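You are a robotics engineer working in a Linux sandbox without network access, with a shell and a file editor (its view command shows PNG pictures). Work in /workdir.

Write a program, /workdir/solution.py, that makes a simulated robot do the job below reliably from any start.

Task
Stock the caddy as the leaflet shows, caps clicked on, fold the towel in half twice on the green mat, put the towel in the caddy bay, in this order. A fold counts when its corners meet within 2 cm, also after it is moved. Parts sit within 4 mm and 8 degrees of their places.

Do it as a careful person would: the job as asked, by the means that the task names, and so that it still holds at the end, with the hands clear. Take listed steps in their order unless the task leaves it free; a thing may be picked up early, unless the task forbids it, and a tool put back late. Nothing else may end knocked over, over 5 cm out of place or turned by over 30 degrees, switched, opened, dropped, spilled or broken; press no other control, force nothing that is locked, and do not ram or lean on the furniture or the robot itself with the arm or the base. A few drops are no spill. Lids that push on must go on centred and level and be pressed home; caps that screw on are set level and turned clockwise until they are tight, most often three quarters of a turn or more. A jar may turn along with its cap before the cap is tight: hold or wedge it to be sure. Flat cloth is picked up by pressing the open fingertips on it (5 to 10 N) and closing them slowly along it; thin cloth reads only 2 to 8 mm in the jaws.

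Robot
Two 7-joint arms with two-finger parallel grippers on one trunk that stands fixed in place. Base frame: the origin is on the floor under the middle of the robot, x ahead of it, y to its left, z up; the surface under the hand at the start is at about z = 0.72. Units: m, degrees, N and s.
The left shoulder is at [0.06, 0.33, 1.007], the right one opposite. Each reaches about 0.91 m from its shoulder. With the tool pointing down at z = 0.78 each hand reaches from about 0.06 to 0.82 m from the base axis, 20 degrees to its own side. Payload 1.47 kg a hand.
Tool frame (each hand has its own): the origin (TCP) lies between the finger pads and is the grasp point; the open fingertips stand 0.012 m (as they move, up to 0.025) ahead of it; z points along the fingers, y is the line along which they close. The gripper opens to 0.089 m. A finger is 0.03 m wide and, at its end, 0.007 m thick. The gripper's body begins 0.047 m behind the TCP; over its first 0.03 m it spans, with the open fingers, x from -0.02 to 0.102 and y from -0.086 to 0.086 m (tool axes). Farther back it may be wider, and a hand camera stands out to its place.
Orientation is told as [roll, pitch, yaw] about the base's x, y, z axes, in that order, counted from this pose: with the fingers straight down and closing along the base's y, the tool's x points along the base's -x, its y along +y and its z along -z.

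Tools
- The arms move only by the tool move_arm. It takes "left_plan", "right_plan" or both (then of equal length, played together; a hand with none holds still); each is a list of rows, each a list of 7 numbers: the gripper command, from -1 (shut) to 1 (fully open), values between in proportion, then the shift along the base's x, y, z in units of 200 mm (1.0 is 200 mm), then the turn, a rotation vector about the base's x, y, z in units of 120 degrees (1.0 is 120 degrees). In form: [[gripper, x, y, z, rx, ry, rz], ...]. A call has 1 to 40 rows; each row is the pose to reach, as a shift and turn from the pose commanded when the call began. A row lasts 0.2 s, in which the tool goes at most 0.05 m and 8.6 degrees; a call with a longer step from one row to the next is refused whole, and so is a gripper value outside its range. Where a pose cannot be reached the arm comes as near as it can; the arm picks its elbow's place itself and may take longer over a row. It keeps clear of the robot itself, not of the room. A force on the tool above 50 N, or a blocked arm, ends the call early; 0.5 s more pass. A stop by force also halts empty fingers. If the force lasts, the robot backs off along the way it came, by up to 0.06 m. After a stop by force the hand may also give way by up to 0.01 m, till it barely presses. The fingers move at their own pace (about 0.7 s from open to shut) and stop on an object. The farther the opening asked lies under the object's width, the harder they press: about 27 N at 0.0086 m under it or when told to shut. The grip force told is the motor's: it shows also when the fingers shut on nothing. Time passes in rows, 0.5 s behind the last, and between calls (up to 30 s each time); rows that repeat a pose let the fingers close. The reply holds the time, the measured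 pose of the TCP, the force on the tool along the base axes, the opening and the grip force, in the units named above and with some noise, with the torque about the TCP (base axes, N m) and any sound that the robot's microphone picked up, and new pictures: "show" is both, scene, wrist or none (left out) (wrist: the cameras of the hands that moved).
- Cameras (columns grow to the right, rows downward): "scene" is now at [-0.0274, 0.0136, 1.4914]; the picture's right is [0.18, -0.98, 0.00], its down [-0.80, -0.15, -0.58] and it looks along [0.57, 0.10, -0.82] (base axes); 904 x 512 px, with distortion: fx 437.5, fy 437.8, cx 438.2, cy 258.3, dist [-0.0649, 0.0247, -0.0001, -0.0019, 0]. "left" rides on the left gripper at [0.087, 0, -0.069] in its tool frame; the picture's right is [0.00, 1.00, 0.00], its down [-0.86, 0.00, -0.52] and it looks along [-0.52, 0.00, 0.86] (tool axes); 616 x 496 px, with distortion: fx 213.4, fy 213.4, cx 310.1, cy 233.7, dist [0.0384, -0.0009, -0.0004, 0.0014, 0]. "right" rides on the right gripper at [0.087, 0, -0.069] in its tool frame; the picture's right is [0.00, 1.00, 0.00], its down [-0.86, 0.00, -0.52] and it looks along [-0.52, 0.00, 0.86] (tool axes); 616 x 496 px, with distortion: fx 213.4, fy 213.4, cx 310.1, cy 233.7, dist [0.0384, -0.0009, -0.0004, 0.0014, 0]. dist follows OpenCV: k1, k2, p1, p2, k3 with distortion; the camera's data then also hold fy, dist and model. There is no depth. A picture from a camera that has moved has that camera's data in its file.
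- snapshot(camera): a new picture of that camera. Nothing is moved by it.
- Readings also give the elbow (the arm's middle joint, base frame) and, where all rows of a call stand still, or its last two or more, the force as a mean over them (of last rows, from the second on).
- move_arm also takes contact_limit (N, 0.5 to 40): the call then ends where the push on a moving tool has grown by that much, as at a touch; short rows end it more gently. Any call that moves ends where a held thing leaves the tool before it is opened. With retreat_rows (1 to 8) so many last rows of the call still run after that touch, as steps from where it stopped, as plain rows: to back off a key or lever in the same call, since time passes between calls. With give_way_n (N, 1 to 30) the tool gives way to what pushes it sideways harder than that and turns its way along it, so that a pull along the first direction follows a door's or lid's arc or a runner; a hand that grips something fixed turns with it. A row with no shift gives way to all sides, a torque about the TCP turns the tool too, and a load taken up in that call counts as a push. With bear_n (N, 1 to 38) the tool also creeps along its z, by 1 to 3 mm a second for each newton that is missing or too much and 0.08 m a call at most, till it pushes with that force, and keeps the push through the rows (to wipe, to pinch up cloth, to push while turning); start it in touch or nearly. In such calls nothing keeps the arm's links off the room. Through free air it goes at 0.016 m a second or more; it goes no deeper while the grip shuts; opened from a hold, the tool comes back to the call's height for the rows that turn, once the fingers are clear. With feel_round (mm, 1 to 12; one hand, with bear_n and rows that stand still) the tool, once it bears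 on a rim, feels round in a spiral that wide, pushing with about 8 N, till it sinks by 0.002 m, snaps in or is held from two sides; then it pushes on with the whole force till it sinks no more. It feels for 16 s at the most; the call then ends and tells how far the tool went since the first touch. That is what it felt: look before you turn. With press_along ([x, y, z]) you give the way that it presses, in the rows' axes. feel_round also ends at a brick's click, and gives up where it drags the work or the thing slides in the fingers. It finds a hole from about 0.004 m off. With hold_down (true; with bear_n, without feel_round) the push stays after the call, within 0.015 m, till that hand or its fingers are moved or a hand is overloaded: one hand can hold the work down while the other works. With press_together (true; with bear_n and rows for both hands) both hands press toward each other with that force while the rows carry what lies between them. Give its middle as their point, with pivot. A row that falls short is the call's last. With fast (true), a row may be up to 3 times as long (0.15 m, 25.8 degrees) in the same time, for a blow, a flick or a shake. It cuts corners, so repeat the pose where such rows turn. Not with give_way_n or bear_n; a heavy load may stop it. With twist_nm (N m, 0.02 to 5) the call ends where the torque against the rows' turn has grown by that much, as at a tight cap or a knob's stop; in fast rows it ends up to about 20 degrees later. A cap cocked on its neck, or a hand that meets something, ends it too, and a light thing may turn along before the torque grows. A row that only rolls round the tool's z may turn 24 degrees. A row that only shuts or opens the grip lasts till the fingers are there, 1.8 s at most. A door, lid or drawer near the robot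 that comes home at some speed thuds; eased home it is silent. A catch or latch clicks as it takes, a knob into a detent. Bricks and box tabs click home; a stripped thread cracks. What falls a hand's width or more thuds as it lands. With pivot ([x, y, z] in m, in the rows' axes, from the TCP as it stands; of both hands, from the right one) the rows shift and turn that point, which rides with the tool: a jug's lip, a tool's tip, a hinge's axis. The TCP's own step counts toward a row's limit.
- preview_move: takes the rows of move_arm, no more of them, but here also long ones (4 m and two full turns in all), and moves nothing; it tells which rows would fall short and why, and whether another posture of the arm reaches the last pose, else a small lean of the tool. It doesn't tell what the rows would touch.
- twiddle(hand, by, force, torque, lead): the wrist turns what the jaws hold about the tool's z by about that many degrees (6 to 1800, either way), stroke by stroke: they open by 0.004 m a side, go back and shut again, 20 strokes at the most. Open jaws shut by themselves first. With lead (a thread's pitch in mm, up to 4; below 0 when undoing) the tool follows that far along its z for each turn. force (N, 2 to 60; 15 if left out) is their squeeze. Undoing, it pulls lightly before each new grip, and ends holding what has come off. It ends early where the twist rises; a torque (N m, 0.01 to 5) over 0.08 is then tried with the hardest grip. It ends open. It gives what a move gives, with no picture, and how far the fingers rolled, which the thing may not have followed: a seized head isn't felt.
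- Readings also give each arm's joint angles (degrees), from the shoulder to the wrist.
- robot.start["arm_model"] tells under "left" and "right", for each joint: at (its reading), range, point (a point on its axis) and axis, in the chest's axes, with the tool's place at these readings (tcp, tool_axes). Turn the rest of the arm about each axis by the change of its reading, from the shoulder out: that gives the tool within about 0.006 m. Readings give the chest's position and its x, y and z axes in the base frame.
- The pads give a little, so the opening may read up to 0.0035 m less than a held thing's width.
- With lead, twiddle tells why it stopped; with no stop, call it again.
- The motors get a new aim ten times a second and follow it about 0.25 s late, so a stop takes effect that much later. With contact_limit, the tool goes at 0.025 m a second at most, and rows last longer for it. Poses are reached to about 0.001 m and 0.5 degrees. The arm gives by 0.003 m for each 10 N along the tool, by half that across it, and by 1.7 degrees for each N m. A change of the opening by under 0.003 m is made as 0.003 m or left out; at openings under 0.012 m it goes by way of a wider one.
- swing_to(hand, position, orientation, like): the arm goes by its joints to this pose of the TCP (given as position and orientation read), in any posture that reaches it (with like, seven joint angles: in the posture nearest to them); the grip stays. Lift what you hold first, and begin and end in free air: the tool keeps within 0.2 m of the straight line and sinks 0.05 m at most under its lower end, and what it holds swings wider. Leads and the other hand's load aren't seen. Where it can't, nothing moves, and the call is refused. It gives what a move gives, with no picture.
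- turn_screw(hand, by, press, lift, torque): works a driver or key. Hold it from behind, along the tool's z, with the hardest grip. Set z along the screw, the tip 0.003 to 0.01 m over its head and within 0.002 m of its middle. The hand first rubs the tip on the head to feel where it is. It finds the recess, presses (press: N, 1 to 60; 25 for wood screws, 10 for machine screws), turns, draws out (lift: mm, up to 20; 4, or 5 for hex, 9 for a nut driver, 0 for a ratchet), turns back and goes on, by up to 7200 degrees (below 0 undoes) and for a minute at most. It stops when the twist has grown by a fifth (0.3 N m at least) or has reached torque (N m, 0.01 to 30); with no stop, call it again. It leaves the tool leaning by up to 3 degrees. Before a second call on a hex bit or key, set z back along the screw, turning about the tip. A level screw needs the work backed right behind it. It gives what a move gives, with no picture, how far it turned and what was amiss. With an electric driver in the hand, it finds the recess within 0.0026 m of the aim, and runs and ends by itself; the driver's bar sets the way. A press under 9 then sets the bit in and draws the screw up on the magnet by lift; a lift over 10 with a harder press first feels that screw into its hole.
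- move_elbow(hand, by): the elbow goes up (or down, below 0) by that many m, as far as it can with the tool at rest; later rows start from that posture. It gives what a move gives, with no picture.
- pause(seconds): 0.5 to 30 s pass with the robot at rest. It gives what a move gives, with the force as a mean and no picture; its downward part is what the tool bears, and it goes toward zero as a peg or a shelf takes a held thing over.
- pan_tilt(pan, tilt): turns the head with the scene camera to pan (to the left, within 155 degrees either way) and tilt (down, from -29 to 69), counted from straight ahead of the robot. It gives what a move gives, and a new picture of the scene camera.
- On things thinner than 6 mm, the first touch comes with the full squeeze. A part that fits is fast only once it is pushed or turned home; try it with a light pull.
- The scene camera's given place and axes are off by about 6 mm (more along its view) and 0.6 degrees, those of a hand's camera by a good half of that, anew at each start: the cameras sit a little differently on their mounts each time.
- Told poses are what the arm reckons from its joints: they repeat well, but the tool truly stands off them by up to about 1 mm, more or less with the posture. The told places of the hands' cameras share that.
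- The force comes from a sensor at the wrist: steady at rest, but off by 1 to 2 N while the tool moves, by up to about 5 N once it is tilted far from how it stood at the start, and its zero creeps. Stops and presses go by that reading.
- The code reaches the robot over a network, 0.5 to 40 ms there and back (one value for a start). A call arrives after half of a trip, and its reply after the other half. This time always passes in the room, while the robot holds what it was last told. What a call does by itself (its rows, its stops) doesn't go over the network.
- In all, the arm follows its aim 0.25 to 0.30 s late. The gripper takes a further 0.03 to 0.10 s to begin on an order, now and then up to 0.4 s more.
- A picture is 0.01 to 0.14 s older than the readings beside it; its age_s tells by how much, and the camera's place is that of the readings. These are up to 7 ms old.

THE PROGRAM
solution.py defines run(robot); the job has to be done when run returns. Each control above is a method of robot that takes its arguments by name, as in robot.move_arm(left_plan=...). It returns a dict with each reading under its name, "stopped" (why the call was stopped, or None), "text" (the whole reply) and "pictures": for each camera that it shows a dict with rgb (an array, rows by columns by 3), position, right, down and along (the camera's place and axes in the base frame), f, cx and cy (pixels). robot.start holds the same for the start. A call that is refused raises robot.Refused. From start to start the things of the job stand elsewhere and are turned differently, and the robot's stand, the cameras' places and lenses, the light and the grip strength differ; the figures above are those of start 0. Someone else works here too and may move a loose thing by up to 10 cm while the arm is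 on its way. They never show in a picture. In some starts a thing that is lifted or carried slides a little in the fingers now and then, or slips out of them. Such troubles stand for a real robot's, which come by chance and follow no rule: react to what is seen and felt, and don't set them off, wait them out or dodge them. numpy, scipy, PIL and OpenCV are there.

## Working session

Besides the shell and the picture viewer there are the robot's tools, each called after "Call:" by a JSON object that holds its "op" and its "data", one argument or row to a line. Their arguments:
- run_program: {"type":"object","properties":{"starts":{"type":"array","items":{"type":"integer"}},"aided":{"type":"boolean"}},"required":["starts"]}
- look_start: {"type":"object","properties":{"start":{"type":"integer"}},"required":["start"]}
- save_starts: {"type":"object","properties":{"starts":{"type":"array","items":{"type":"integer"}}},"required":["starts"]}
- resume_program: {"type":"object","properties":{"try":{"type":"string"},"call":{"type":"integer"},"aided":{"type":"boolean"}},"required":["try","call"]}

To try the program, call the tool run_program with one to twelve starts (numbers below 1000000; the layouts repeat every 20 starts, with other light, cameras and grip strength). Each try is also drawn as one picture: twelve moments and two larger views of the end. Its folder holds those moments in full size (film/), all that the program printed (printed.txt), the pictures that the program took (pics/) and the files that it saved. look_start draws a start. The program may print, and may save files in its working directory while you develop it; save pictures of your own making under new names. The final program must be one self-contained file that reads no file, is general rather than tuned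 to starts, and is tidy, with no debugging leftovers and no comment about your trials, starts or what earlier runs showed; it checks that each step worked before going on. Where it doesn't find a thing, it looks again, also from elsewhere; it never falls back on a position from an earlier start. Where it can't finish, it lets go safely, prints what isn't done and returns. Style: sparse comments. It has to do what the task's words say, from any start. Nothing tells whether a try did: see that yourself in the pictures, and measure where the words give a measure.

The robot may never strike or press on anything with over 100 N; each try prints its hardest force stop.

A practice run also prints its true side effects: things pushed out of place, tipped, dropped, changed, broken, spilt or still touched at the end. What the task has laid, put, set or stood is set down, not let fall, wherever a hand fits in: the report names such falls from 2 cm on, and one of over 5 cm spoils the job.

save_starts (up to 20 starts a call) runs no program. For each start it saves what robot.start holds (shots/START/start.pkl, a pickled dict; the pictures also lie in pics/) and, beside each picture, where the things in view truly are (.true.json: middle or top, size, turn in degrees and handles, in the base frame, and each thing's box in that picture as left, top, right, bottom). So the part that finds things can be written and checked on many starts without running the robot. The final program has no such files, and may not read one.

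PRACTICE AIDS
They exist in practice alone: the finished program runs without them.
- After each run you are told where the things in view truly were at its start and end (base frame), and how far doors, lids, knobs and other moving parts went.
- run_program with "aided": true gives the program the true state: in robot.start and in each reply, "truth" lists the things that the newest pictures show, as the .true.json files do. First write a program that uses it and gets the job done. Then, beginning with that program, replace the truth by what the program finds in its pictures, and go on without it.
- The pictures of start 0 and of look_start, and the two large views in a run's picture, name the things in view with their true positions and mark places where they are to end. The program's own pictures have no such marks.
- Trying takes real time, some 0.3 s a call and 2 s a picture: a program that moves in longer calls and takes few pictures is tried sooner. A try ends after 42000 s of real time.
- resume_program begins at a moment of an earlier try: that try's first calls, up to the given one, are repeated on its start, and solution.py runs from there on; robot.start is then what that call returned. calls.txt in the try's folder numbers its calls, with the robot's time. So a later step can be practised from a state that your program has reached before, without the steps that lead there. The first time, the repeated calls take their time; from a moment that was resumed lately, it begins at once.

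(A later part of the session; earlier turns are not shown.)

```bash
cd /workdir && cat dev/dbg.py dev/common.py dev/e31.py dev/e30.py dev/mks.sh; ls runs | tail -20; cat dev/first.py dev/steps.py
```

```text
# ---- dev only
import pickle, time
def note(a, h, tag=''):
    r = a.reply
    keep = [l[:170] for l in r['text'].split('\n') if not l.startswith(('left_', 'right_', 'chest', 'head', 'time', 'left joints', 'right joints', 'stopped in row'))]
    log(tag, "t", r['time_s'], f"{r[h + '_position']} {r[h + '_orientation']} F{r[h + '_force']} o{r[h + '_opening']} g{r[h + '_grip_force']} q{[round(v) for v in r[h + '_joint angles']]}", 'STOP' if r['stopped'] else '', keep or '')
def truth(r):
    return {t['name']: t for t in r.get('truth', [])}
def tw(r):
    t = truth(r).get('towel')
    if t:
        c = np.array(t['own_corners'])
        log("   towel", t['own_corners'], 'open', t['lies_open'], 'top', t['top_z'], 'sides', np.round(np.linalg.norm(c - np.roll(c, 1, 0), axis=1), 3))
        return c
def brief(a, h, tag):
    r = a.reply
    log(f"{tag} {h[0]} t{r['time_s']} z{r[h+'_position'][2]} F{r[h+'_force']} o{r[h+'_opening']} g{r[h+'_grip_force']}", [l[:110] for l in r['text'].split('\n') if not l.startswith(('left_', 'right_', 'chest', 'head', 'time', 'left joints', 'right joints', 'stops so'))] or '')
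def park(a, h):
    a.swing(h, np.array([0.3, a.chain[h].side * 0.55, 1.05]), attitude(180))
def corners(a, cam='scene'):
    return tw(a.robot.snapshot(camera=cam))
MODEL = {'left': {'at': [31.41, -6.32, -2.9, 120.87, -0.37, 65.41, -151.31], 'range': [[-175.0, 175.0], [-116.0, 118.0], [-175.0, 175.0], [-3.0, 181.0], [-175.0, 175.0], [-95.0, 178.0], [-175.0, 175.0]], 'point': [[0.06, 0.33, 0.0], [0.06, 0.33, 0.0], [0.0325, 0.3468, 0.2912], [0.0783, 0.3219, 0.297], [0.3801, 0.1574, 0.2251], [0.3801, 0.1574, 0.2251], [0.4469, 0.1209, 0.1281]], 'axis': [[0.0, 0.0, -1.0], [0.5212, 0.8534, 0.0], [0.0939, -0.0573, -0.9939], [0.4777, 0.8785, -0.0056], [-0.7979, 0.4365, 0.4157], [0.48, 0.8773, 0.0002], [-0.0005, 0.0, 1.0]], 'slides': [False, False, False, False, False, False, False], 'tcp': [0.4469, 0.1209, -0.0217], 'tool_axes': [[-1.0, 0.0, -0.0005], [0.0, 1.0, 0.0], [0.0005, 0.0, -1.0]]}, 'right': {'at': [80.16, -31.32, -48.12, 124.14, -23.24, 78.9, -138.75], 'range': [[-175.0, 175.0], [-116.0, 118.0], [-175.0, 175.0], [-3.0, 181.0], [-175.0, 175.0], [-95.0, 178.0], [-175.0, 175.0]], 'point': [[0.06, -0.33, 0.0], [0.06, -0.33, 0.0], [0.034, -0.4801, 0.2503], [0.0776, -0.4573, 0.2685], [0.3607, -0.2496, 0.2726], [0.3607, -0.2496, 0.2726], [0.4179, -0.1995, 0.1756]], 'axis': [[0.0, 0.0, 1.0], [-0.9853, 0.171, 0.0], [-0.0889, -0.5122, 0.8543], [-0.5489, 0.7408, 0.3871], [0.7378, 0.6471, -0.1922], [-0.6594, 0.7518, -0.0002], [0.0003, 0.0, -1.0]], 'slides': [False, False, False, False, False, False, False], 'tcp': [0.4179, -0.1995, 0.0258], 'tool_axes': [[-1.0, -0.0001, -0.0003], [-0.0001, 1.0, 0.0], [0.0003, 0.0, -1.0]]}}
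LOG = []
def log(*args):
    with open('log.txt', 'a') as f: print(*args, file=f)
def resumed(robot):
    robot.start.setdefault('arm_model', MODEL)
    a = Arms(robot)
    for h in HANDS:
        a.gap[h] = 0 if a.opening(h) < 0.012 else a.opening(h)
    return a
def hands_resumed(a):
    H = Hands(a)
    for h in HANDS:
        r = a.aim[h][1]; nose = wrap(split(r)[1] + 180)
        f = lambda v: (r.inv() * lean(v[2], v[0] + 90) * attitude(v[0] + 180, v[1])).as_rotvec()
        H.bearing[h] = tuple(optimize.least_squares(f, [nose, 0, 0]).x.round(1))
    return H

_play = Arms.play
def _logged(self, ways, **options):
    ok = _play(self, ways, **options)
    if not ok and 'as much as was asked' not in self.reply['text'] or 'thud' in self.reply['text']: log('   !!', self.reply['time_s'], [l[:200] for l in self.reply['text'].split('\n') if not l.startswith(('left_', 'right_', 'chest', 'head', 'time', 'left joints', 'right joints', 'stops so'))], [[round(v) for v in self.reply[h + '_joint angles']] for h in ways])
    return ok
Arms.play = _logged
_swing = Arms.swing
def _swung(self, hand, pos, rot):
    ok = _swing(self, hand, pos, rot)
    if not ok: log('   !! swing failed', hand, np.round(pos, 3), rot.as_euler('xyz', degrees=True).round())
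    return ok
Arms.swing = _swung

NAMES={'air duster can':'can','wipes pot':'pot','blue spray bottle':'blue bottle','green spray bottle':'green bottle','swab tube':'swab tube','keyboard brush':'brush','label remover bottle':'remover','blue spray cap':'blue cap','green spray cap':'green cap','red spray cap':'red cap','teal pot lid':'lid'}
TRUE = {}
SHOTS = []
def _look(self, camera):
    r = dict(self.robot.snapshot(camera=camera), time_s=self.reply.get('time_s', 0))
    for n, t in truth(r).items():
        n = NAMES.get(n, n); old = TRUE.get(n)
        if old and 'centre' in t and n != 'towel' and np.linalg.norm(np.subtract(t['centre'], old['centre'])) > 0.004 and n != TRUE.get('held'):
            log('  ## MOVED', n, old['centre'], '->', t['centre'], 'tilt', t.get('tilt'), 'yaw', old['yaw'], t['yaw'], 'between', old['t'], r['time_s'])
        TRUE[n] = dict(t, t=r['time_s'])
    TRUE['now'] = r['time_s']
    p = r['pictures'][camera]
    SHOTS.append(dict(camera=camera, t=r['time_s'], fix=self.fix[camera].copy(), truth=truth(r), gap=self.opening(camera) if camera in HANDS else None,
                      pose={h: (self.pose(h)[0], self.pose(h)[1].as_matrix()) for h in HANDS}))
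    pickle.dump(SHOTS, open('shots.pkl', 'wb'))
    return View(p, self.fix[camera], self.opening(camera) if camera in HANDS else None)
Arms.look = _look
def off(body):
    t = TRUE.get(body.name)
    if not t: return 'no truth'
    e = (body.point(body.shape.height / 2) - t['centre']) * 1000
    return f"[{e[0]:.1f} {e[1]:.1f} {e[2]:.1f} tilt {t['tilt']}{'' if t['t'] == TRUE['now'] else ' OLD'}]"

_pick = Stocker.pick
def _picked(self, body, *args):
    TRUE['held'] = None
    _pick(self, body, *args)
    TRUE['held'] = body.name
Stocker.pick = _picked

def spread_of(a, tag, cam='scene'):
    t = truth(a.robot.snapshot(camera=cam)).get('towel')
    if not t: return log(tag, 'no towel')
    c = np.array(t['own_corners']); d = c[:, None] - c[None]
    log(tag, 'mean', c.mean(0).round(3), 'rel', ((c - c.mean(0)) * 1000).round().astype(int).tolist(), 'max xy %.0f 3d %.0f' % (1000 * np.linalg.norm(d[..., :2], axis=2).max(), 1000 * np.linalg.norm(d, axis=2).max()), 'open', t['lies_open'], 'top', t['top_z'], 'o', a.opening('left'), a.opening('right'))
    return c
def start2(robot):
    a = resumed(robot); T = Towel(a); H = T.hands = hands_resumed(a)
    T.mat = Mat(0.5603, 0.2494, 0, 0.46, 0.40)
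    a.fix.update(scene=np.array([0.0047, -0.0034, 0.0051, -0.0057, -0.0015, -0.0062]), left=np.array([0.0003, -0.0017, -0.0097, -0.0023, 0.006, 0.0031]), right=np.array([-0.0016, -0.0012, 0.0016, 0.0023, -0.0071, 0.0023]))
    return a, T, H

def own():
    t = TRUE.get('towel')
    return np.array(t['own_corners']) if t else None
def nearest(p):
    c = own()
    if c is None: return ''
    d = np.linalg.norm(c[:, :2] - p, axis=1); return f'true corner {d.argmin()} at {1000 * d.min():.0f} z {c[d.argmin(), 2]}'
def folded(folds):
    c = own()
    if c is None: return
    d = 1000 * np.linalg.norm(c[:, None] - c[None], axis=2)
    log('   true', c.round(3).tolist(), 'open', TRUE['towel']['lies_open'], 'top', TRUE['towel']['top_z'], 'DIST', np.sort(d[np.triu_indices(4, 1)]).round().astype(int).tolist())
def stocked(caddy):
    s = Stocker.__new__(Stocker); s.caddy, s.bodies = caddy, {}
    for n in ORDER: s.bodies[n] = s.seat(n)
    return list(s.bodies.values())

import traceback, os
_advance = Towel.advance
STATES = []
def _adv(self):
    STATES.append(dict(t=self.arms.reply['time_s'], mat=[*self.mat.xy, self.mat.yaw, *(2 * self.mat.half)], caddy=[*self.caddy.xy, self.caddy.yaw],
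                       fix={k: v.tolist() for k, v in self.arms.fix.items()}, folds=self.folds, smoothed=self.smoothed))
    pickle.dump(STATES, open('states.pkl', 'wb'))
    return _advance(self)
Towel.advance = _adv
def coin(n=2): return os.urandom(1)[0] % n
def towel_only(robot):
    a = Arms(robot); H = Hands(a)
    H.park('left')
    S = Stocker(a, H)
    S.survey()
    T = truth(robot.start); bodies = []
    for n, t in T.items():
        if n in NAMES: bodies.append(Body(NAMES[n], at(t['centre'], TABLE)))
    log('STOCKED', a.reply['time_s'])
    a.move('right', at(a.aim['right'][0], 1.0), gap=FULL)
    H.park('right')
    try:
        Towel(a, H, S.caddy, bodies).stow()
    except Failed as e:
        log('FAILED', e)
    except Exception:
        log(traceback.format_exc()); print('CRASH in towel')
    a.look('scene'); log('END', a.reply['time_s']); folded(2)
ROUNDS = 5
IRON = coin()
def finish_lay(self, end, span):
    arms = self.arms
    log('  IRON', IRON)
    if not IRON: return self.let_go(HANDS, 0.03)
    STEEP = ((-135, 0), (-45, 0))
    self.both([pair(end, 0.008, SPREAD + 90, span, STEEP)])
    self.holding = set()
    press = {'bear_n': 4, 'press_along': [0, 0, -1]}
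    arms.play({hand: [(*arms.aim[hand], 0)] * 4 for hand in HANDS}, **press)
    arms.play({hand: [(*arms.aim[hand], g) for g in np.linspace(0.012, 0.06, 8)] for hand in HANDS}, **press)
    self.both([pair(end, 0.06, SPREAD + 90, span, STEEP)], step=0.02)
Towel.finish_lay = finish_lay
run = towel_only

import traceback
_advance = Towel.advance
STATES = []
def _adv(self):
    STATES.append(dict(t=self.arms.reply['time_s'], mat=[*self.mat.xy, self.mat.yaw, *(2 * self.mat.half)], caddy=[*self.caddy.xy, self.caddy.yaw],
                       fix={k: v.tolist() for k, v in self.arms.fix.items()}, folds=self.folds, smoothed=self.smoothed))
    pickle.dump(STATES, open('states.pkl', 'wb'))
    return _advance(self)
Towel.advance = _adv

def run(robot):
    a = Arms(robot); H = Hands(a)
    H.park('left')
    S = Stocker(a, H)
    try:
        S.stock()
    except Failed as e:
        print('FAILED', e); log('FAILED', e)
    except Exception:
        log(traceback.format_exc()); print('CRASH in stock')
    log('STOCKED', a.reply['time_s'])
    a.move('right', at(a.aim['right'][0], 1.0), gap=FULL)
    H.park('right')
    try:
        Towel(a, H, S.caddy, list(S.bodies.values())).stow()
    except Failed as e:
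        print('FAILED', e); log('FAILED', e)
    except Exception:
        log(traceback.format_exc()); print('CRASH in towel')
    a.look('scene'); log('END', a.reply['time_s']); folded(2)
#!/bin/bash
cd /workdir; cat src/[0-8]*.py dev/dbg.py dev/common.py "$@" > solution.py; python3 -c "import ast;ast.parse(open('solution.py').read())"; python3 -m pyflakes solution.py 2>/dev/null | grep undefined; wc -l solution.py
032_start122
032_start124
032_start126
032_start130
032_start133
032_start134
032_start135
032_start137
033_start140
033_start141
033_start142
033_start143
033_start144
033_start145
033_start146
033_start147
033_start148
033_start150
033_start151
033_start155
#!/usr/bin/env python3
# first.py run camera k0 k1 : the k0..k1-th pictures of that camera after the first STEP, for each start
exec(open('/workdir/dev/lib.py').read())
cam,ks=sys.argv[2],[int(k) for k in sys.argv[3].split(',')]
sc=float(sys.argv[4]); only=sys.argv[5].split(',') if len(sys.argv)>5 else None
ims=[]
for d in runs(sys.argv[1]):
    if not os.path.exists(d+'/states.pkl') or (only and d.split('start')[-1] not in only): continue
    St=pickle.load(open(d+'/states.pkl','rb')); P=[p for p in pictures(d) if re.search(cam,p[2]) and p[1]>=St[0]['t']-.11]
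    for k in ks:
        if k>=len(P): ims.append(ims[-1]*0); continue
        n,t,c,f=P[k]; im=cv2.imread(f)[...,::-1]
        if c=='scene': im=cv2.resize(im[40:412,120:582],(616,496))
        im=cv2.resize(im,None,fx=sc,fy=sc,interpolation=cv2.INTER_AREA if sc<1 else cv2.INTER_CUBIC)
        cv2.putText(im,f"{d.split('start')[-1]}:c{n} t{t:.0f} {c}",(4,14),0,0.45,(255,0,0),1); ims.append(im)
save('a',tile(ims,int(os.environ.get('COLS',len(ks)))))
#!/usr/bin/env python3
# steps.py run : scene picture at each STEP of every start
exec(open('/workdir/dev/lib.py').read())
rows=[]; cell=float(sys.argv[2]) if len(sys.argv)>2 else .0026
for d in runs(sys.argv[1]):
    if not os.path.exists(d+'/states.pkl'): continue
    St=pickle.load(open(d+'/states.pkl','rb')); P=[p for p in pictures(d) if p[2]=='scene']
    ims=[]
    for s in St+[None]:
        n,t,_,f=next(p for p in P if p[1]>=s['t']-0.11) if s else P[-1]
        s=s or dict(St[-1],folds='e',smoothed='')
        v=View(load(f),np.array(s['fix']['scene']))
        g=level_grid(np.array(s['mat'][:2])+[0,-.01],(.25,.25),cell,MAT)[::-1,::-1]
        im=np.ascontiguousarray(v.sample(v.rgb,g)); cv2.putText(im,f"{d.split('start')[-1]}:c{n} f{s['folds']} s{s['smoothed']}",(2,12),0,0.42,(255,255,255),1); ims.append(im)
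    rows.append(ims)
n=max(map(len,rows)); save('a',tile([r[k] if k<len(r) else r[0]*0 for r in rows for k in range(n)],n))
```

```bash
cd /workdir && for s in 142 144 146 147 148 151 155; do echo "=== $s"; grep -E "STEP|tail|seams|span|MISSED|FAILED|END|!!|IRON|quad|true \[" runs/033_start$s/log.txt | sed -E 's/quad \[\[.*\]\] sides/sides/; s/true \[\[.*\]\] open/open/' | cut -c1-170 | head -38; done
```

```text
=== 142
STEP 54.4 folds 0 smoothed 0
   open 0.3 top 0.776 DIST [70, 112, 149, 173, 227, 232]
   sides [0.258 0.15  0.179 0.189] skew 0.039 gaps [0.023 0.056 0.014 0.024] filled 0.900
  tail 0.361 33
  tail 0.145 55
  tail 0.212 14
  tail 0.304 49
MISSED 219.7 no corner of the towel came free
STEP 225.0 folds 0 smoothed 0
   open 0.17 top 0.786 DIST [48, 68, 71, 79, 87, 98]
   sides [0.152 0.187 0.106 0.174] skew 0.066 gaps [0.043 0.036 0.027 0.001] filled 0.797
  tail 0.229 65
  tail 0.092 70
  tail 0.267 45
  tail 0.202 52
MISSED 380.7 no corner of the towel came free
STEP 386.4 folds 0 smoothed 0
   open 0.16 top 0.793 DIST [25, 40, 56, 68, 93, 119]
   sides [0.133 0.214 0.098 0.134] skew 0.011 gaps [0.007 0.042 0.011 0.011] filled 0.906
  tail 0.143 47
  tail 0.337 73
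   span 0.443 [0.0031, 0.0103]
  seams {'left': 138, 'right': 90} left ['true corner 3 at 10 z 0.723', 'true corner 1 at 11 z 0.723']
   span 0.234 [0.0041, 0.0024]
  IRON 1
STEP 534.4 folds 0 smoothed 0
   open 0.82 top 0.747 DIST [236, 266, 280, 299, 353, 411]
   sides [0.266 0.293 0.333 0.295] skew 0.038 gaps [0.007 0.005 0.012 0.028] filled 0.984
  tail 0.347 68
MISSED 576.7 the towel is not where it was
STEP 582.2 folds 0 smoothed 0
   open 0.17 top 0.781 DIST [59, 68, 82, 123, 180, 205]
   sides [0.089 0.128 0.138 0.221] skew 0.023 gaps [0.015 0.006 0.024 0.015] filled 0.931
  tail 0.101 37
  tail 0.284 51
MISSED 665.3 the towel is not where it was
FAILED the towel could not be folded and laid in the bay
END 671.0
=== 144
STEP 53.5 folds 0 smoothed 0
   open 0.3 top 0.777 DIST [46, 97, 126, 174, 218, 227]
   sides [0.234 0.138 0.208 0.182] skew 0.000 gaps [0.016 0.036 0.027 0.033] filled 0.904
  tail 0.364 38
   !! 98.0 ['stopped in row 2 (left hand): the held thing left the tool; the commanded pose is now the measured one'] [[16, 31, -14, 129, 38, -4, -17]]
  tail 0.369 39
   span 0.432 [0.0024, 0.0024]
  seams {'left': 17, 'right': 18} right ['true corner 2 at 3 z 0.723', 'true corner 0 at 4 z 0.723']
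   span 0.23 [0.0024, 0.0072]
  IRON 1
STEP 194.3 folds 0 smoothed 0
   open 0.92 top 0.743 DIST [275, 296, 323, 343, 435, 441]
   sides [0.361 0.277 0.322 0.294] skew 0.032 gaps [0.001 0.016 0.005 0.007] filled 0.991
   !! 206.6 ['stopped in row 2 (right hand): the held thing left the tool; the commanded pose is now the measured one'] [[64, 44, -5, 98, -34, 21, 66]]
   span 0.231 [0.0024, 0.0033]
  IRON 1
STEP 248.9 folds 0 smoothed 1
   open 0.81 top 0.747 DIST [241, 262, 310, 338, 381, 437]
   sides [0.33  0.27  0.322 0.244] skew 0.012 gaps [0.002 0.003 0.001 0.005] filled 1.002
  tail 0.379 75
   !! 299.8 ['stopped in row 2 (left hand): the held thing left the tool; the commanded pose is now the measured one'] [[59, 52, -51, 115, 43, 22, 29]]
  tail 0.365 24
   !! swing failed right [0.451 0.257 1.003] [   0.   25. -156.]
MISSED 313.5 a hand did not get there
STEP 326.8 folds 0 smoothed 0
   open 0.21 top 0.794 DIST [26, 29, 40, 224, 233, 249]
   sides [0.194 0.094 0.271 0.086] skew 0.011 gaps [0.006 0.013 0.002 0.04 ] filled 0.865
  tail 0.338 35
  tail 0.223 43
  tail 0.184 56
  tail 0.123 17
MISSED 484.7 no corner of the towel came free
STEP 489.9 folds 0 smoothed 0
   open 0.14 top 0.785 DIST [5, 58, 63, 111, 126, 128]
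   sides [0.163 0.095 0.151 0.137] skew 0.023 gaps [0.004 0.025 0.002 0.029] filled 0.935
  tail 0.072 13
  tail 0.034 52
  tail 0.082 36
=== 146
STEP 57.0 folds 0 smoothed 0
   open 0.29 top 0.779 DIST [73, 103, 147, 149, 215, 223]
   sides [0.144 0.162 0.234 0.197] skew 0.040 gaps [0.01  0.004 0.036 0.033] filled 0.934
  tail 0.126 40
  tail 0.064 8
  tail 0.143 38
  tail 0.158 60
MISSED 220.2 no corner of the towel came free
STEP 224.0 folds 0 smoothed 0
   open 0.17 top 0.79 DIST [42, 65, 67, 99, 128, 139]
   sides [0.109 0.12  0.195 0.111] skew 0.008 gaps [0.001 0.002 0.001 0.024] filled 0.955
  tail 0.289 49
  tail 0.103 56
  tail 0.266 39
  tail 0.099 41
MISSED 391.6 no corner of the towel came free
STEP 395.8 folds 0 smoothed 0
   open 0.18 top 0.79 DIST [20, 53, 62, 62, 80, 88]
   sides [0.157 0.128 0.19  0.179] skew 0.092 gaps [0.049 0.003 0.009 0.025] filled 0.883
  tail 0.272 47
MISSED 458.4 the towel is not where it was
STEP 473.1 folds 0 smoothed 0
   open 0.15 top 0.785 DIST [70, 72, 76, 88, 94, 149]
   sides [0.101 0.146 0.178 0.124] skew 0.037 gaps [0.005 0.023 0.016 0.029] filled 0.916
   !! 485.7 ['stopped in row 2 (left hand): the held thing left the tool; the commanded pose is now the measured one'] [[-15, 41, 18, 109, 4, 9, -34]]
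  tail 0.202 30
  tail 0.126 65
  tail 0.143 40
  tail 0.265 45
MISSED 640.5 no corner of the towel came free
STEP 644.8 folds 0 smoothed 0
   open 0.16 top 0.801 DIST [25, 38, 46, 62, 73, 94]
   sides [0.187 0.123 0.179 0.137] skew 0.121 gaps [0.037 0.006 0.023 0.016] filled 0.903
  tail 0.227 61
  tail 0.112 37
   !! 734.6 ['stopped in row 2 (left hand): the held thing left the tool; the commanded pose is now the measured one'] [[13, 42, -3, 104, -20, 10, 33]]
  tail 0.285 49
  tail 0.082 24
=== 147
STEP 55.3 folds 0 smoothed 0
   open 0.29 top 0.775 DIST [61, 96, 133, 154, 227, 229]
   sides [0.218 0.128 0.191 0.202] skew 0.003 gaps [0.021 0.028 0.015 0.028] filled 0.910
  tail 0.333 54
MISSED 121.8 the towel is not where it was
STEP 136.8 folds 0 smoothed 0
   open 0.17 top 0.801 DIST [79, 80, 110, 135, 143, 195]
   sides [0.151 0.143 0.151 0.154] skew 0.001 gaps [0.012 0.008 0.017 0.007] filled 0.913
  tail 0.35 59
  tail 0.372 53
   span 0.441 [0.0023, 0.0023]
  seams {'left': 8, 'right': 27} right ['true corner 2 at 3 z 0.723', 'true corner 0 at 4 z 0.723']
   span 0.247 [0.0023, 0.0023]
  IRON 0
STEP 283.7 folds 0 smoothed 0
   open 0.91 top 0.751 DIST [274, 295, 319, 342, 422, 449]
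   sides [0.337 0.282 0.318 0.293] skew 0.019 gaps [0.007 0.001 0.022 0.003] filled 0.971
  tail 0.363 75
  tail 0.372 34
   span 0.433 [0.0023, 0.0027]
  seams {'left': 7, 'right': 23} right ['true corner 0 at 6 z 0.727', 'true corner 2 at 4 z 0.723']
   span 0.216 [0.0027, 0.0035]
  IRON 0
STEP 422.9 folds 0 smoothed 0
   open 0.79 top 0.752 DIST [266, 279, 304, 327, 409, 424]
   sides [0.324 0.256 0.303 0.276] skew 0.007 gaps [0.056 0.001 0.008 0.008] filled 0.964
   !! 434.5 ['stopped in row 2 (right hand): the held thing left the tool; the commanded pose is now the measured one'] [[62, 39, -5, 106, -40, 20, 76]]
   !! 446.0 ['stopped in row 3 (left hand): the held thing left the tool; the commanded pose is now the measured one'] [[-16, 15, 2, 142, 62, 26, -124]]
   span 0.212 [0.0035, 0.0031]
  IRON 0
STEP 473.9 folds 0 smoothed 1
   open 0.75 top 0.757 DIST [257, 268, 285, 308, 390, 402]
   sides [0.325 0.249 0.293 0.265] skew 0.028 gaps [0.03  0.    0.003 0.004] filled 0.986
   !! 482.6 ['stopped in row 2 (left hand): the held thing left the tool; the commanded pose is now the measured one'] [[-17, 16, 0, 140, 55, 30, -128]]
  tail 0.354 49
  tail 0.207 32
  tail 0.166 68
  tail 0.255 66
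=== 148
STEP 53.4 folds 0 smoothed 0
   open 0.31 top 0.779 DIST [16, 137, 148, 181, 248, 250]
   sides [0.23  0.117 0.199 0.204] skew 0.041 gaps [0.019 0.035 0.008 0.034] filled 0.918
  tail 0.364 42
  tail 0.373 46
   span 0.446 [0.0024, 0.0108]
  seams {'left': 19, 'right': 72} right ['true corner 2 at 16 z 0.735', 'true corner 0 at 5 z 0.723']
   span 0.237 [0.0024, 0.0024]
  IRON 0
STEP 190.0 folds 0 smoothed 0
   open 0.91 top 0.749 DIST [273, 295, 321, 343, 424, 448]
   sides [0.346 0.27  0.322 0.297] skew 0.025 gaps [0.011 0.007 0.02  0.009] filled 0.969
   !! 202.4 ['stopped in row 3 (right hand): the held thing left the tool; the commanded pose is now the measured one'] [[70, 34, -10, 114, -41, 18, 82]]
   span 0.231 [0.0028, 0.0028]
  IRON 0
STEP 249.5 folds 0 smoothed 1
   open 0.87 top 0.753 DIST [264, 285, 308, 351, 425, 431]
   sides [0.354 0.27  0.292 0.299] skew 0.052 gaps [0.009 0.014 0.002 0.023] filled 0.951
  tail 0.352 46
  tail 0.374 23
   span 0.435 [0.0032, 0.002]
  seams {'left': 19, 'right': 12} left ['true corner 1 at 6 z 0.723', 'true corner 3 at 17 z 0.73']
   span 0.251 [0.0024, 0.002]
  IRON 0
STEP 379.0 folds 0 smoothed 0
   open 0.89 top 0.749 DIST [277, 296, 303, 324, 423, 426]
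   sides [0.299 0.281 0.316 0.295] skew 0.015 gaps [0.006 0.006 0.004 0.008] filled 0.997
   span 0.235 [0.0032, 0.0024]
  IRON 0
STEP 437.4 folds 0 smoothed 1
   open 0.84 top 0.752 DIST [275, 284, 294, 302, 398, 418]
   sides [0.31  0.262 0.3   0.297] skew 0.000 gaps [0.01  0.002 0.005 0.018] filled 0.966
   !! 448.4 ['stopped in row 2 (left hand): the held thing left the tool; the commanded pose is now the measured one'] [[27, 6, 6, 155, -69, 25, 134]]
  tail 0.357 76
MISSED 499.0 the towel is not where it was
FAILED the towel could not be folded and laid in the bay
END 514.4
   open 0.17 top 0.788 DIST [24, 61, 83, 85, 93, 107]
=== 151
STEP 56.5 folds 0 smoothed 0
   open 0.27 top 0.778 DIST [34, 114, 122, 143, 186, 211]
   sides [0.21  0.129 0.188 0.203] skew 0.060 gaps [0.018 0.043 0.012 0.042] filled 0.904
  tail 0.353 38
  tail 0.174 36
  tail 0.12 34
  tail 0.051 55
MISSED 216.7 no corner of the towel came free
STEP 223.0 folds 0 smoothed 0
   open 0.15 top 0.781 DIST [27, 40, 92, 95, 115, 117]
   sides [0.092 0.167 0.103 0.169] skew 0.030 gaps [0.012 0.009 0.019 0.003] filled 0.963
  tail 0.16 21
  tail 0.23 38
  tail 0.133 63
  tail 0.192 39
MISSED 377.9 no corner of the towel came free
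STEP 381.8 folds 0 smoothed 0
   open 0.15 top 0.794 DIST [26, 34, 46, 57, 60, 64]
   sides [0.135 0.135 0.128 0.125] skew 0.075 gaps [0.018 0.006 0.024 0.008] filled 0.920
  tail 0.207 53
  tail 0.104 29
  tail 0.231 49
  tail 0.137 54
MISSED 539.3 no corner of the towel came free
STEP 544.6 folds 0 smoothed 0
   open 0.14 top 0.801 DIST [41, 46, 51, 66, 79, 90]
   sides [0.111 0.126 0.158 0.113] skew 0.018 gaps [0.001 0.003 0.023 0.016] filled 0.928
  tail 0.278 55
  tail 0.161 60
  tail 0.268 28
  tail 0.088 27
MISSED 695.5 no corner of the towel came free
STEP 700.8 folds 0 smoothed 0
   open 0.17 top 0.795 DIST [56, 57, 68, 80, 81, 131]
   sides [0.176 0.178 0.18  0.07 ] skew 0.020 gaps [0.018 0.017 0.051 0.   ] filled 0.813
  tail 0.197 62
  tail 0.281 58
  tail 0.196 67
=== 155
STEP 56.2 folds 0 smoothed 0
   open 0.25 top 0.783 DIST [79, 103, 106, 119, 124, 157]
   sides [0.154 0.205 0.139 0.182] skew 0.007 gaps [0.006 0.012 0.032 0.007] filled 0.925
  tail 0.252 31
  tail 0.126 69
  tail 0.152 31
  tail 0.16 44
MISSED 218.9 no corner of the towel came free
STEP 224.4 folds 0 smoothed 0
   open 0.18 top 0.779 DIST [41, 92, 94, 109, 110, 147]
   sides [0.135 0.173 0.194 0.112] skew 0.133 gaps [0.002 0.005 0.038 0.012] filled 1.002
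  tail 0.162 76
  tail 0.096 88
  tail 0.242 67
  tail 0.166 63
MISSED 393.5 no corner of the towel came free
STEP 398.9 folds 0 smoothed 0
   open 0.14 top 0.795 DIST [35, 38, 44, 59, 88, 98]
   sides [0.12  0.144 0.138 0.128] skew 0.006 gaps [0.002 0.026 0.016 0.018] filled 0.939
  tail 0.196 52
  tail 0.048 8
  tail 0.147 51
  tail 0.208 41
MISSED 577.5 no corner of the towel came free
STEP 583.0 folds 0 smoothed 0
   open 0.14 top 0.79 DIST [33, 56, 63, 116, 136, 164]
   sides [0.09  0.177 0.109 0.194] skew 0.069 gaps [0.024 0.011 0.025 0.022] filled 0.924
  tail 0.218 75
  tail 0.092 15
  tail 0.237 55
  tail 0.046 26
MISSED 750.5 no corner of the towel came free
STEP 755.8 folds 0 smoothed 0
   open 0.14 top 0.797 DIST [21, 48, 52, 81, 100, 111]
   sides [0.106 0.166 0.109 0.117] skew 0.015 gaps [0.015 0.011 0.01  0.013] filled 0.936
   !! 766.2 ['stopped in row 2 (left hand): the held thing left the tool; the commanded pose is now the measured one'] [[30, 33, -30, 129, -7, 3, 48]]
  tail 0.267 67
  tail 0.105 56
```

```bash
cd /workdir && cat src/20_caddy.py src/30_parts.py
```

```text
# ---------------------------------------------------------------- the caddy

# Caddy axes: u toward the row of large holes, v toward the bay. Holes as (u, v, radius), after the leaflet.
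HOLES = {
    'can': (0.072, -0.0693, 0.0277), 'pot': (0.072, -0.1395, 0.0267),
    'blue bottle': (0.0, -0.0693, 0.0207), 'green bottle': (0.0, -0.1395, 0.0207),
    'swab tube': (-0.0701, -0.0571, 0.0155), 'brush': (-0.0701, -0.1032, 0.0135), 'remover': (-0.0701, -0.1493, 0.0155),
}
CADDY_HALF = np.array([0.116, 0.175])
CADDY_TOP = TABLE + 0.036
CADDY_FLOOR = TABLE + 0.005
PLATE = np.array([0.0, -0.104])
BAY = np.array([0.0, 0.070])
BAY_HALF = np.array([0.111, 0.1])


class Caddy:
    def __init__(self, x, y, yaw):
        self.xy, self.yaw = np.array([x, y], float), float(yaw)

    def world(self, uv):
        return self.xy + np.asarray(uv, float) @ turn2(self.yaw).T

    def local(self, xy):
        return (np.asarray(xy, float) - self.xy) @ turn2(self.yaw)

    def hole(self, name):
        return self.world(HOLES[name][:2])

    def ground(self, xy):
        """The height of what a thing at these places rests on."""
        uv = self.local(xy)
        sunk = (np.abs(uv - BAY) < BAY_HALF).all(-1)
        return np.where((np.abs(uv) > CADDY_HALF).any(-1), TABLE, np.where(sunk, CADDY_FLOOR, CADDY_TOP))


def lifted(xy, z):
    return np.concatenate([xy, np.broadcast_to(z, xy.shape[:-1])[..., None]], -1)


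def level_grid(centre, half, cell, z):
    xs, ys = (np.arange(c - h, c + h + cell / 2, cell) for c, h in zip(centre, np.broadcast_to(half, 2)))
    return lifted(np.stack(np.meshgrid(xs, ys, indexing='ij'), -1), z)


def log_grey(view, blur=0.7):
    return np.log(cv2.GaussianBlur(view.rgb.astype(np.float32).mean(2), (0, 0), blur) + 6)


def spot_caddy(view, centre, half, yaws):
    """Match the pattern of holes in a picture; returns the caddy and the match (up to 1)."""
    cell = 0.002
    grid = level_grid(centre, np.add(half, 0.14), cell, CADDY_TOP)
    image = view.sample(log_grey(view), grid, 5.5)
    patch = level_grid((0, 0), 0.14, cell, 0)[..., :2]
    best = (-1.0, None)
    for yaw in yaws:
        uv = patch @ turn2(yaw) + PLATE
        plate = ((np.abs(uv[..., 0]) < 0.109) & (np.abs(uv[..., 1] - PLATE[1]) < 0.066)).astype(np.float32)
        depth = np.max([1 - (np.hypot(uv[..., 0] - u, uv[..., 1] - v) / r) ** 4 for u, v, r in HOLES.values()], 0)
        shape = -np.clip(depth, 0, 1).astype(np.float32)
        shape = (shape - (shape * plate).sum() / plate.sum()) * plate
        total, squares = (cv2.matchTemplate(power, plate, cv2.TM_CCORR) for power in (image - 4, (image - 4) ** 2))
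        spread = np.maximum(squares - total ** 2 / plate.sum(), 0.01 * plate.sum())
        match = cv2.matchTemplate(image - 4, shape, cv2.TM_CCORR) / np.sqrt(spread * (shape ** 2).sum())
        i, j = np.unravel_index(match.argmax(), match.shape)
        if match[i, j] > best[0]:
            middle = grid[i + len(patch) // 2, j + len(patch) // 2, :2]
            best = (float(match[i, j]), Caddy(*(middle - turn2(yaw) @ PLATE), yaw))
    return best[1], best[0]


def peak_offsets(response, offsets):
    """Where each row of responses peaks, between samples, and how high."""
    index = np.clip(response.argmax(1), 1, response.shape[1] - 2)
    before, top, after = (response[np.arange(len(response)), index + k] for k in (-1, 0, 1))
    shift = np.clip(0.5 * (before - after) / np.minimum(before - 2 * top + after, -1e-9), -1, 1)
    return offsets[index] + shift * (offsets[1] - offsets[0]), np.where(np.abs(shift) < 1, top, 0)


def hole_rims(view, caddy, names, reach):
    """Pixels on the rims of the named holes, each with its hole's (u, v, radius)."""
    grey = log_grey(view)
    ring = np.array([toward(a) for a in range(0, 360, 8)])
    offsets = np.linspace(-reach, reach, 25)
    pixels, holes = [np.zeros((0, 2))], [np.zeros((0, 3))]
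    for name in names:
        centre, radius = caddy.hole(name), HOLES[name][2]
        inner, outer = (view.sample(grey, lifted(centre + ring[:, None] * (radius + offsets + d)[:, None], CADDY_TOP), 9)
                        for d in (-0.0006, 0.0006))
        offset, strength = peak_offsets(outer - inner, offsets)
        rim = view.project(lifted(centre + ring * (radius + offset)[:, None], CADDY_TOP))
        keep = (strength > 0.06) & (np.maximum(inner, outer).max(1) < 8) & in_sight(view, rim)
        pixels.append(rim[keep])
        holes.append(np.tile(HOLES[name], (keep.sum(), 1)))
    return np.vstack(pixels), np.vstack(holes)


def in_sight(view, pixels):
    """Whether pixels lie in the picture and, for a hand camera, clear of the hand."""
    height, width = view.rgb.shape[:2]
    x, y = ((pixels - view.centre) / view.f).transpose(-1, *range(pixels.ndim - 1))
    inside = (pixels[..., 0] > 2) & (pixels[..., 0] < width - 3) & (pixels[..., 1] > 2) & (pixels[..., 1] < height - 3)
    if view.gap is None:
        return inside
    inner = (view.gap / 2 - 0.003) / 0.132
    between = (np.abs(x) < inner) & (y < 0.78)
    beside = y < 0.08 + 0.5 * (np.abs(x) - inner - 0.2).clip(0, 1)
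    return inside & (between | beside)


def fit_caddy(views, caddy, names, calibrate=False):
    """Refine the caddy's pose on hole rims, and with calibrate the camera's mounting error too.

    Returns the caddy, the mounting error and the share of rim points that agree."""
    state = np.r_[caddy.xy, math.radians(caddy.yaw), views[0].fix]
    prior, free = state.copy(), 9 if calibrate else 3
    spread = np.array([0.02, 0.02, 0.1, 0.004, 0.004, 0.004, 0.007, 0.007, 0.007])

    def unpack(values):
        full = np.r_[values, state[free:]]
        return Caddy(full[0], full[1], math.degrees(full[2])), [view.with_fix(full[3:]) for view in views]

    def misfit(values, rims):
        caddy, fixed = unpack(values)
        errors = [np.linalg.norm(caddy.local(view.on_level(pixels, CADDY_TOP)[:, :2]) - holes[:, :2], axis=1) - holes[:, 2]
                  for view, (pixels, holes) in zip(fixed, rims) if len(pixels)]
        return np.concatenate([*errors, (values - prior[:free]) / spread[:free] * 0.0005])

    share = 0.0
    for reach in (0.008, 0.005, 0.0025, 0.0015):
        caddy, fixed = unpack(state[:free])
        rims = [hole_rims(view, caddy, names, reach) for view in fixed]
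        state[:free] = optimize.least_squares(misfit, state[:free], args=(rims,), loss='cauchy', f_scale=reach / 5,
                                              x_scale=spread[:free], max_nfev=20).x
        share = (np.abs(misfit(state[:free], rims)[:-free]) < 0.0007).sum() / (45 * len(names) * len(views))
    return unpack(state[:free])[0], state[3:], share


# ---------------------------------------------------------------- the parts

COLOURS = ('red', 'orange', 'yellow', 'green', 'teal', 'blue', 'white', 'dark', 'wood', 'metal')
HUES = {'red': (358, 11, 0.3), 'orange': (20, 7, 0.62), 'yellow': (46, 8, 0.58), 'green': (127, 19, 0.33),
        'teal': (180, 14, 0.35), 'blue': (222, 15, 0.42)}
WOOD = np.array([0.86, 0.78, 0.62])


class Shape:
    """A round part: outline points (height, radius in mm) with the colour from each point to the next."""

    def __init__(self, *outline):
        self.z, self.r = (np.array([point[k] for point in outline]) / 1000 for k in (0, 1))
        self.colours = [COLOURS.index(point[2]) for point in outline]
        self.height, self.radius = self.z[-1], self.r.max()
        self.main = max(set(self.colours) - {COLOURS.index('metal')},
                        key=lambda c: np.diff(self.z)[np.array(self.colours[:-1]) == c].sum())

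    def radius_at(self, z):
        return np.interp(z, self.z + np.arange(len(self.z)) * 1e-7, self.r)


def spray_bottle(colour):
    return Shape((0, 19, colour), (72, 19, colour), (82, 11, 'white'), (82, 10.5, 'white'), (92, 10.5, 'white'),
                 (92, 6.5, 'white'), (104, 6.5, 'white'))


def plain_cap(colour, height=27, radius=13.3):
    return Shape((0, radius, colour), (height, radius, colour))


SHAPES = {
    'can': Shape((0, 26, 'metal'), (40, 26, 'red'), (112, 26, 'metal'), (122, 26, 'metal'), (133, 19, 'metal'),
                 (140, 10.5, 'white'), (149, 10.5, 'white'), (149, 6.5, 'white'), (161, 6.5, 'white')),
    'blue bottle': spray_bottle('blue'),
    'green bottle': spray_bottle('green'),
    'pot': Shape((0, 25, 'white'), (68, 25, 'white'), (72, 22, 'white'), (82, 22, 'white')),
    'remover': Shape((0, 14, 'orange'), (55, 14, 'orange'), (61, 9, 'dark'), (75, 9, 'dark')),
    'swab tube': Shape((0, 14, 'yellow'), (65, 14, 'white'), (65, 14.3, 'white'), (78, 14.3, 'white')),
    'brush': Shape((0, 11.7, 'dark'), (45, 11.7, 'metal'), (57, 11.7, 'dark'), (57, 10, 'dark'), (76, 12.7, 'dark'),
                   (80, 11, 'dark')),
    'lid': plain_cap('teal', 17, 25),
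    'red cap': plain_cap('red'),
    'blue cap': plain_cap('blue'),
    'green cap': plain_cap('green'),
}


class Body:
    """A part at a pose: the middle of its foot and the direction of its axis."""

    def __init__(self, name, foot, axis=UP):
        self.name, self.shape = name, SHAPES[name]
        self.foot, self.axis = np.array(foot, float), unit(axis)

    def point(self, height):
        return self.foot + self.axis * height

    @property
    def middle(self):
        return self.point(self.shape.height / 2)

    @property
    def upright(self):
        return bool(self.axis[2] > 0.97)

    @property
    def top(self):
        """The height of its highest point."""
        return self.middle[2] + abs(self.axis[2]) * self.shape.height / 2 + np.linalg.norm(self.axis[:2]) * self.shape.radius

    def frame(self, eye):
        """Axes (toward the eye, across, along) and the eye's distance from and along the axis."""
        offset = eye - self.foot
        along = offset @ self.axis
        out = offset - along * self.axis + 1e-6 * np.cross(self.axis, [0.3, 0.5, 0.7])
        return np.array([unit(out), np.cross(self.axis, unit(out)), self.axis]), np.linalg.norm(out), along


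def ramp(value, low, high):
    return np.clip((value - low) / (high - low), 0, 1)


def balanced(view, wood_points):
    """The picture scaled so that the table top, seen at most of the given points, has a fixed colour."""
    image = cv2.GaussianBlur(view.rgb.astype(np.float32), (0, 0), 0.7) + 1
    pixels = view.project(wood_points)
    seen = view.sample(image, wood_points)[in_sight(view, pixels)]
    seen = seen[(seen[:, 0] > 0.9 * seen[:, 2]) & (seen[:, 2] > 0.5 * seen[:, 0]) & (seen[:, 0] > 0.9 * seen[:, 1])]
    if len(seen) < 30:
        return image / 255
    bright = seen.sum(1)
    wood = np.median(seen[bright > 0.85 * np.percentile(bright, 85)], 0)
    return image * (WOOD / wood).astype(np.float32)


def paint(view, wood_points):
    """Add to a view how much each pixel looks like each colour, and its edge tensor."""
    image = balanced(view, wood_points)
    hue, sat, val = cv2.split(cv2.cvtColor(image, cv2.COLOR_RGB2HSV))
    maps = {name: ramp(np.abs(wrap(hue - mean)), width + 5, width - 2) * ramp(sat, least - 0.08, least + 0.05)
            * ramp(val, 0.06, 0.12) for name, (mean, width, least) in HUES.items()}
    warm = np.abs(wrap(hue - 35)) < 25
    maps['white'] = np.where(warm, ramp(sat, 0.2, 0.13), ramp(sat, 0.26, 0.18)) * ramp(val, 0.36, 0.5)
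    maps['dark'] = ramp(val, 0.5, 0.4) * np.where(warm, ramp(sat, 0.6, 0.5), ramp(sat, 0.3, 0.18))
    maps['wood'] = warm * ramp(sat, 0.13, 0.2) * ramp(sat, 0.52, 0.44) * ramp(val, 0.4, 0.5)
    maps['metal'] = ramp(sat, 0.5, 0.35)
    view.maps = np.dstack([maps[name] for name in COLOURS]).astype(np.float32)
    root = np.sqrt(image)
    dx, dy = (cv2.Sobel(root, cv2.CV_32F, *order, scale=1 / 8) for order in ((1, 0), (0, 1)))
    view.edges = np.dstack([(dx * dx).sum(2), (dx * dy).sum(2), (dy * dy).sum(2)])
    return view


def draw(view, body, labels, first):
    """Paint a body into a label picture, with first + its colours' numbers."""
    shape = body.shape
    axes, _, along = body.frame(view.pos)
    ring = np.array([toward(a) for a in range(0, 360, 10)]) @ axes[:2]
    rings = [np.round(view.project(body.point(z) + r * ring) * 16).astype(np.int32) for z, r in zip(shape.z, shape.r)]
    for k in sorted(range(len(rings) - 1), key=lambda k: -abs(shape.z[k:k + 2].mean() - along)):
        cv2.fillConvexPoly(labels, cv2.convexHull(np.vstack(rings[k:k + 2])), first + shape.colours[k], shift=4)


def silhouette(view, body, others):
    """Label picture: 1 + colour on the body, 100 and more where others hide it."""
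    labels = np.zeros(view.rgb.shape[:2], np.uint8)
    draw(view, body, labels, 1)
    for other in others:
        stacked = np.linalg.norm((other.middle - body.middle)[:2]) < 0.01
        if (other.top > body.top if stacked else
                np.linalg.norm((other.middle - view.pos)[:2]) < np.linalg.norm((body.middle - view.pos)[:2])):
            if ((np.array([other.foot, other.point(other.shape.height)]) - view.pos) @ view.axes[2]).min() > 0.03:
                draw(view, other, labels, 100)
    return labels


def outline(view, body, others):
    """Visible points on a body's outline and colour borders, with their normals in the picture."""
    shape = body.shape
    axes, out, along = body.frame(view.pos)
    points, tangents = [], []
    for z, r in zip(shape.z, shape.r):
        for angle in np.linspace(0, 360, int(2 * math.pi * r / 0.002), endpoint=False):
            points.append([*(r * toward(angle)), z])
            tangents.append([*toward(angle + 90), 0])
    for z in np.arange(0.001, shape.height, 0.002):
        r = shape.radius_at(z)
        slope = (shape.radius_at(z + 1e-5) - r) / 1e-5
        cosine = (r + slope * (along - z)) / out
        for side in (-1, 1) if abs(cosine) < 1 else ():
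            way = toward(side * math.degrees(math.acos(cosine)))
            points.append([*(r * way), z])
            tangents.append([*(slope * way), 1])
    points = body.foot + np.array(points) @ axes
    pixels = view.project(points)
    run = view.project(points + 1e-4 * np.array(tangents) @ axes) - pixels
    normals = run[:, ::-1] * [1, -1] / np.maximum(np.linalg.norm(run, axis=1), 1e-9)[:, None]
    keep = in_sight(view, pixels)
    points, pixels, normals = points[keep], pixels[keep], normals[keep]
    labels = silhouette(view, body, others)
    one, two = (labels[tuple(np.round(pixels + side * normals).astype(int).T[::-1])] for side in (-1.8, 1.8))
    keep = (one != two) & (np.maximum(one, two) < 100)
    return points[keep], normals[keep]


def edge_fit(views, body, others, shifts, turns=None):
    """Of the body's poses after small shifts (and turns about its middle), the one that lies best on edges."""
    turns = np.zeros_like(shifts) if turns is None else turns
    middle = body.middle
    total, count = np.zeros(len(shifts)), 0
    for view in views:
        points, normals = outline(view, body, others)
        if len(points) < 10:
            continue
        tensor = view.sample(view.edges, points + shifts[:, None] + np.cross(turns[:, None], points - middle))
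        x, y = normals.T
        across = tensor[..., 0] * x * x + 2 * tensor[..., 1] * x * y + tensor[..., 2] * y * y
        strength = np.sqrt(np.maximum(1.5 * across - 0.5 * (tensor[..., 0] + tensor[..., 2]), 0))
        total += (strength / (strength + 0.06)).sum(1)
        count += len(points)
    if not count:
        return body, 0.0
    best = total.argmax()
    turn = Rot.from_rotvec(turns[best])
    return Body(body.name, middle + shifts[best] + turn.apply(body.foot - middle), turn.apply(body.axis)), total[best] / count


def settle(views, body, others, reach):
    """Fit an upright body sideways."""
    quality = 0.0
    for half, step in ((reach, 0.001), (0.0012, 0.0002)):
        body, quality = edge_fit(views, body, others, level_grid((0, 0), half, step, 0).reshape(-1, 3))
    return body, quality


def body_distance(points, body):
    local = points - body.foot
    height = local @ body.axis
    out = np.sqrt(np.maximum((local ** 2).sum(-1) - height ** 2, 0))
    levels = np.unique(np.r_[body.shape.z, (body.shape.z[1:] + body.shape.z[:-1]) / 2])
    radii = body.shape.radius_at(levels - 1e-6)
    steps = [(z, r) for z, r in zip(levels, radii) if r > radii[levels > z].max(initial=0)]
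    return np.min([np.hypot(np.maximum(out - r, 0), np.maximum(np.maximum(height - z, -height), 0)) for z, r in steps], 0)


def likeness(views, body, others):
    """How well the colours on and around a body agree with it (up to 1), and on how many pixels."""
    total = weight = pixels = 0
    for view in views:
        if (body.foot - view.pos) @ view.axes[2] < 0.03:
            continue
        labels = silhouette(view, body, others)
        own = ((labels > 0) & (labels < 100)).astype(np.uint8)
        rim = cv2.dilate(own, np.ones((7, 7), np.uint8)) & ~cv2.dilate(own, np.ones((3, 3), np.uint8)) & (labels == 0)
        inner, outer = (np.argwhere(mask) for mask in (own & (labels != 1 + COLOURS.index('metal')), rim))
        inner, outer = (tuple(p[in_sight(view, p[:, ::-1])].T) for p in (inner, outer))
        if len(inner[0]) < 25 or len(outer[0]) < 10:
            continue
        colours = labels[inner].astype(int) - 1
        main = max(set(body.shape.colours) - {COLOURS.index('metal')}, key=lambda c: (colours == c).sum())
        size = math.sqrt(len(colours))
        total += size * (view.maps[(*inner, colours)].mean() - 0.8 * view.maps[outer][:, main].mean())
        weight += size
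        pixels += len(colours)
    return total / max(weight, 1), pixels


def tumble(views, body, others):
    """Fit a body that may lie at any slant."""
    dice = np.random.default_rng(0)
    quality = 0.0
    for size in (0.006, 0.004, 0.0025, 0.0015, 0.0008):
        shifts, turns = dice.normal(size=(2, 1200, 3)) * [1, 1, 0.6] * size * (np.arange(1200) > 0)[:, None]
        body, quality = edge_fit(views, body, others, shifts, turns * 1.5 / body.shape.height)
    return body, quality


def votes(views, name, feet, axis):
    """Rough likeness of a part with its foot at each of many places."""
    shape = SHAPES[name]
    probes = []
    for z in np.linspace(0.1, 0.9, 5) * shape.height:
        r, colour = shape.radius_at(z), shape.colours[np.searchsorted(shape.z, z) - 1]
        if COLOURS[colour] != 'metal':
            probes += [(*(r * toward(a)), z, colour, 1) for a in (-50, 0, 50)]
            probes += [(0, side * (r + 0.006), z, colour, -0.7) for side in (-1, 1)]
    top, colour = shape.r[-1], shape.colours[-1]
    if axis[2]:
        probes += [(*(0.6 * top * toward(a)), shape.height, colour, 1) for a in range(0, 360, 72)]
        probes += [(*((top + 0.007) * toward(a)), shape.height, colour, -0.7) for a in (-90, -135, 180, 135, 90)]
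        probes += [(*((shape.r[0] + 0.007) * toward(a)), 0, COLOURS.index('wood'), 0.6) for a in (-90, -45, 0, 45, 90)]
    else:
        probes += [(0, 0, z, shape.main, -2) for z in (-0.015, shape.height + 0.015)]
    out, across, along, colours, weights = np.array(probes).T
    total, count = np.zeros(len(feet)), np.zeros(len(feet))
    for view in views:
        seen = in_sight(view, view.project(feet + axis * shape.height / 2))
        if not seen.any():
            continue
        side = np.cross(axis, view.pos - feet[seen])
        side /= np.linalg.norm(side, axis=1)[:, None] + 1e-9
        points = (feet[seen, None] + np.cross(side, axis)[:, None] * out[:, None] + side[:, None] * across[:, None]
                  + axis * along[:, None])
        x, y = np.clip(np.round(view.project(points)), 0, np.array(view.rgb.shape[1::-1]) - 1).astype(int).transpose(2, 0, 1)
        total[seen] += view.maps[y, x, colours.astype(int)] @ weights / weights.clip(0).sum()
        count[seen] += 1
    return total / (count + 0.6)


def find_part(views, name, spots, others, lying=False):
    """The best pose for a part on one of the spots beside the others, and how well it fits (0.8 and more is good)."""
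    shape = SHAPES[name]
    middles = spots + UP * (shape.radius if lying else shape.height / 2)
    for other in others:
        middles = middles[body_distance(np.minimum(middles, [9, 9, other.middle[2]]), other) > min(shape.radius, shape.height / 2) - 0.004]
    if lying:
        middles = middles[np.max([view.sample(view.maps[..., shape.main], middles[:, None])[:, 0] for view in views], 0) > 0.1]
    axes = [at(toward(a), 0) for a in range(0, 360, 15)] if lying else [UP]
    score = np.array([votes(views, name, middles - axis * shape.height / 2, axis) for axis in axes])
    best, best_fit = None, 0.0
    for _ in range(4):
        if score.max(initial=0) < 0.12:
            break
        k, i = np.unravel_index(score.argmax(), score.shape)
        score[np.ix_(np.array(axes) @ axes[k] > 0.7, np.linalg.norm(middles - middles[i], axis=1) < 0.02)] = 0
        body = Body(name, middles[i] - axes[k] * shape.height / 2, axes[k])
        body, quality = tumble(views, body, others) if lying else settle(views, body, others, 0.007)
        fit = quality + likeness(views, body, others)[0]
        if fit > best_fit:
            best, best_fit = body, fit
    return best, best_fit
```

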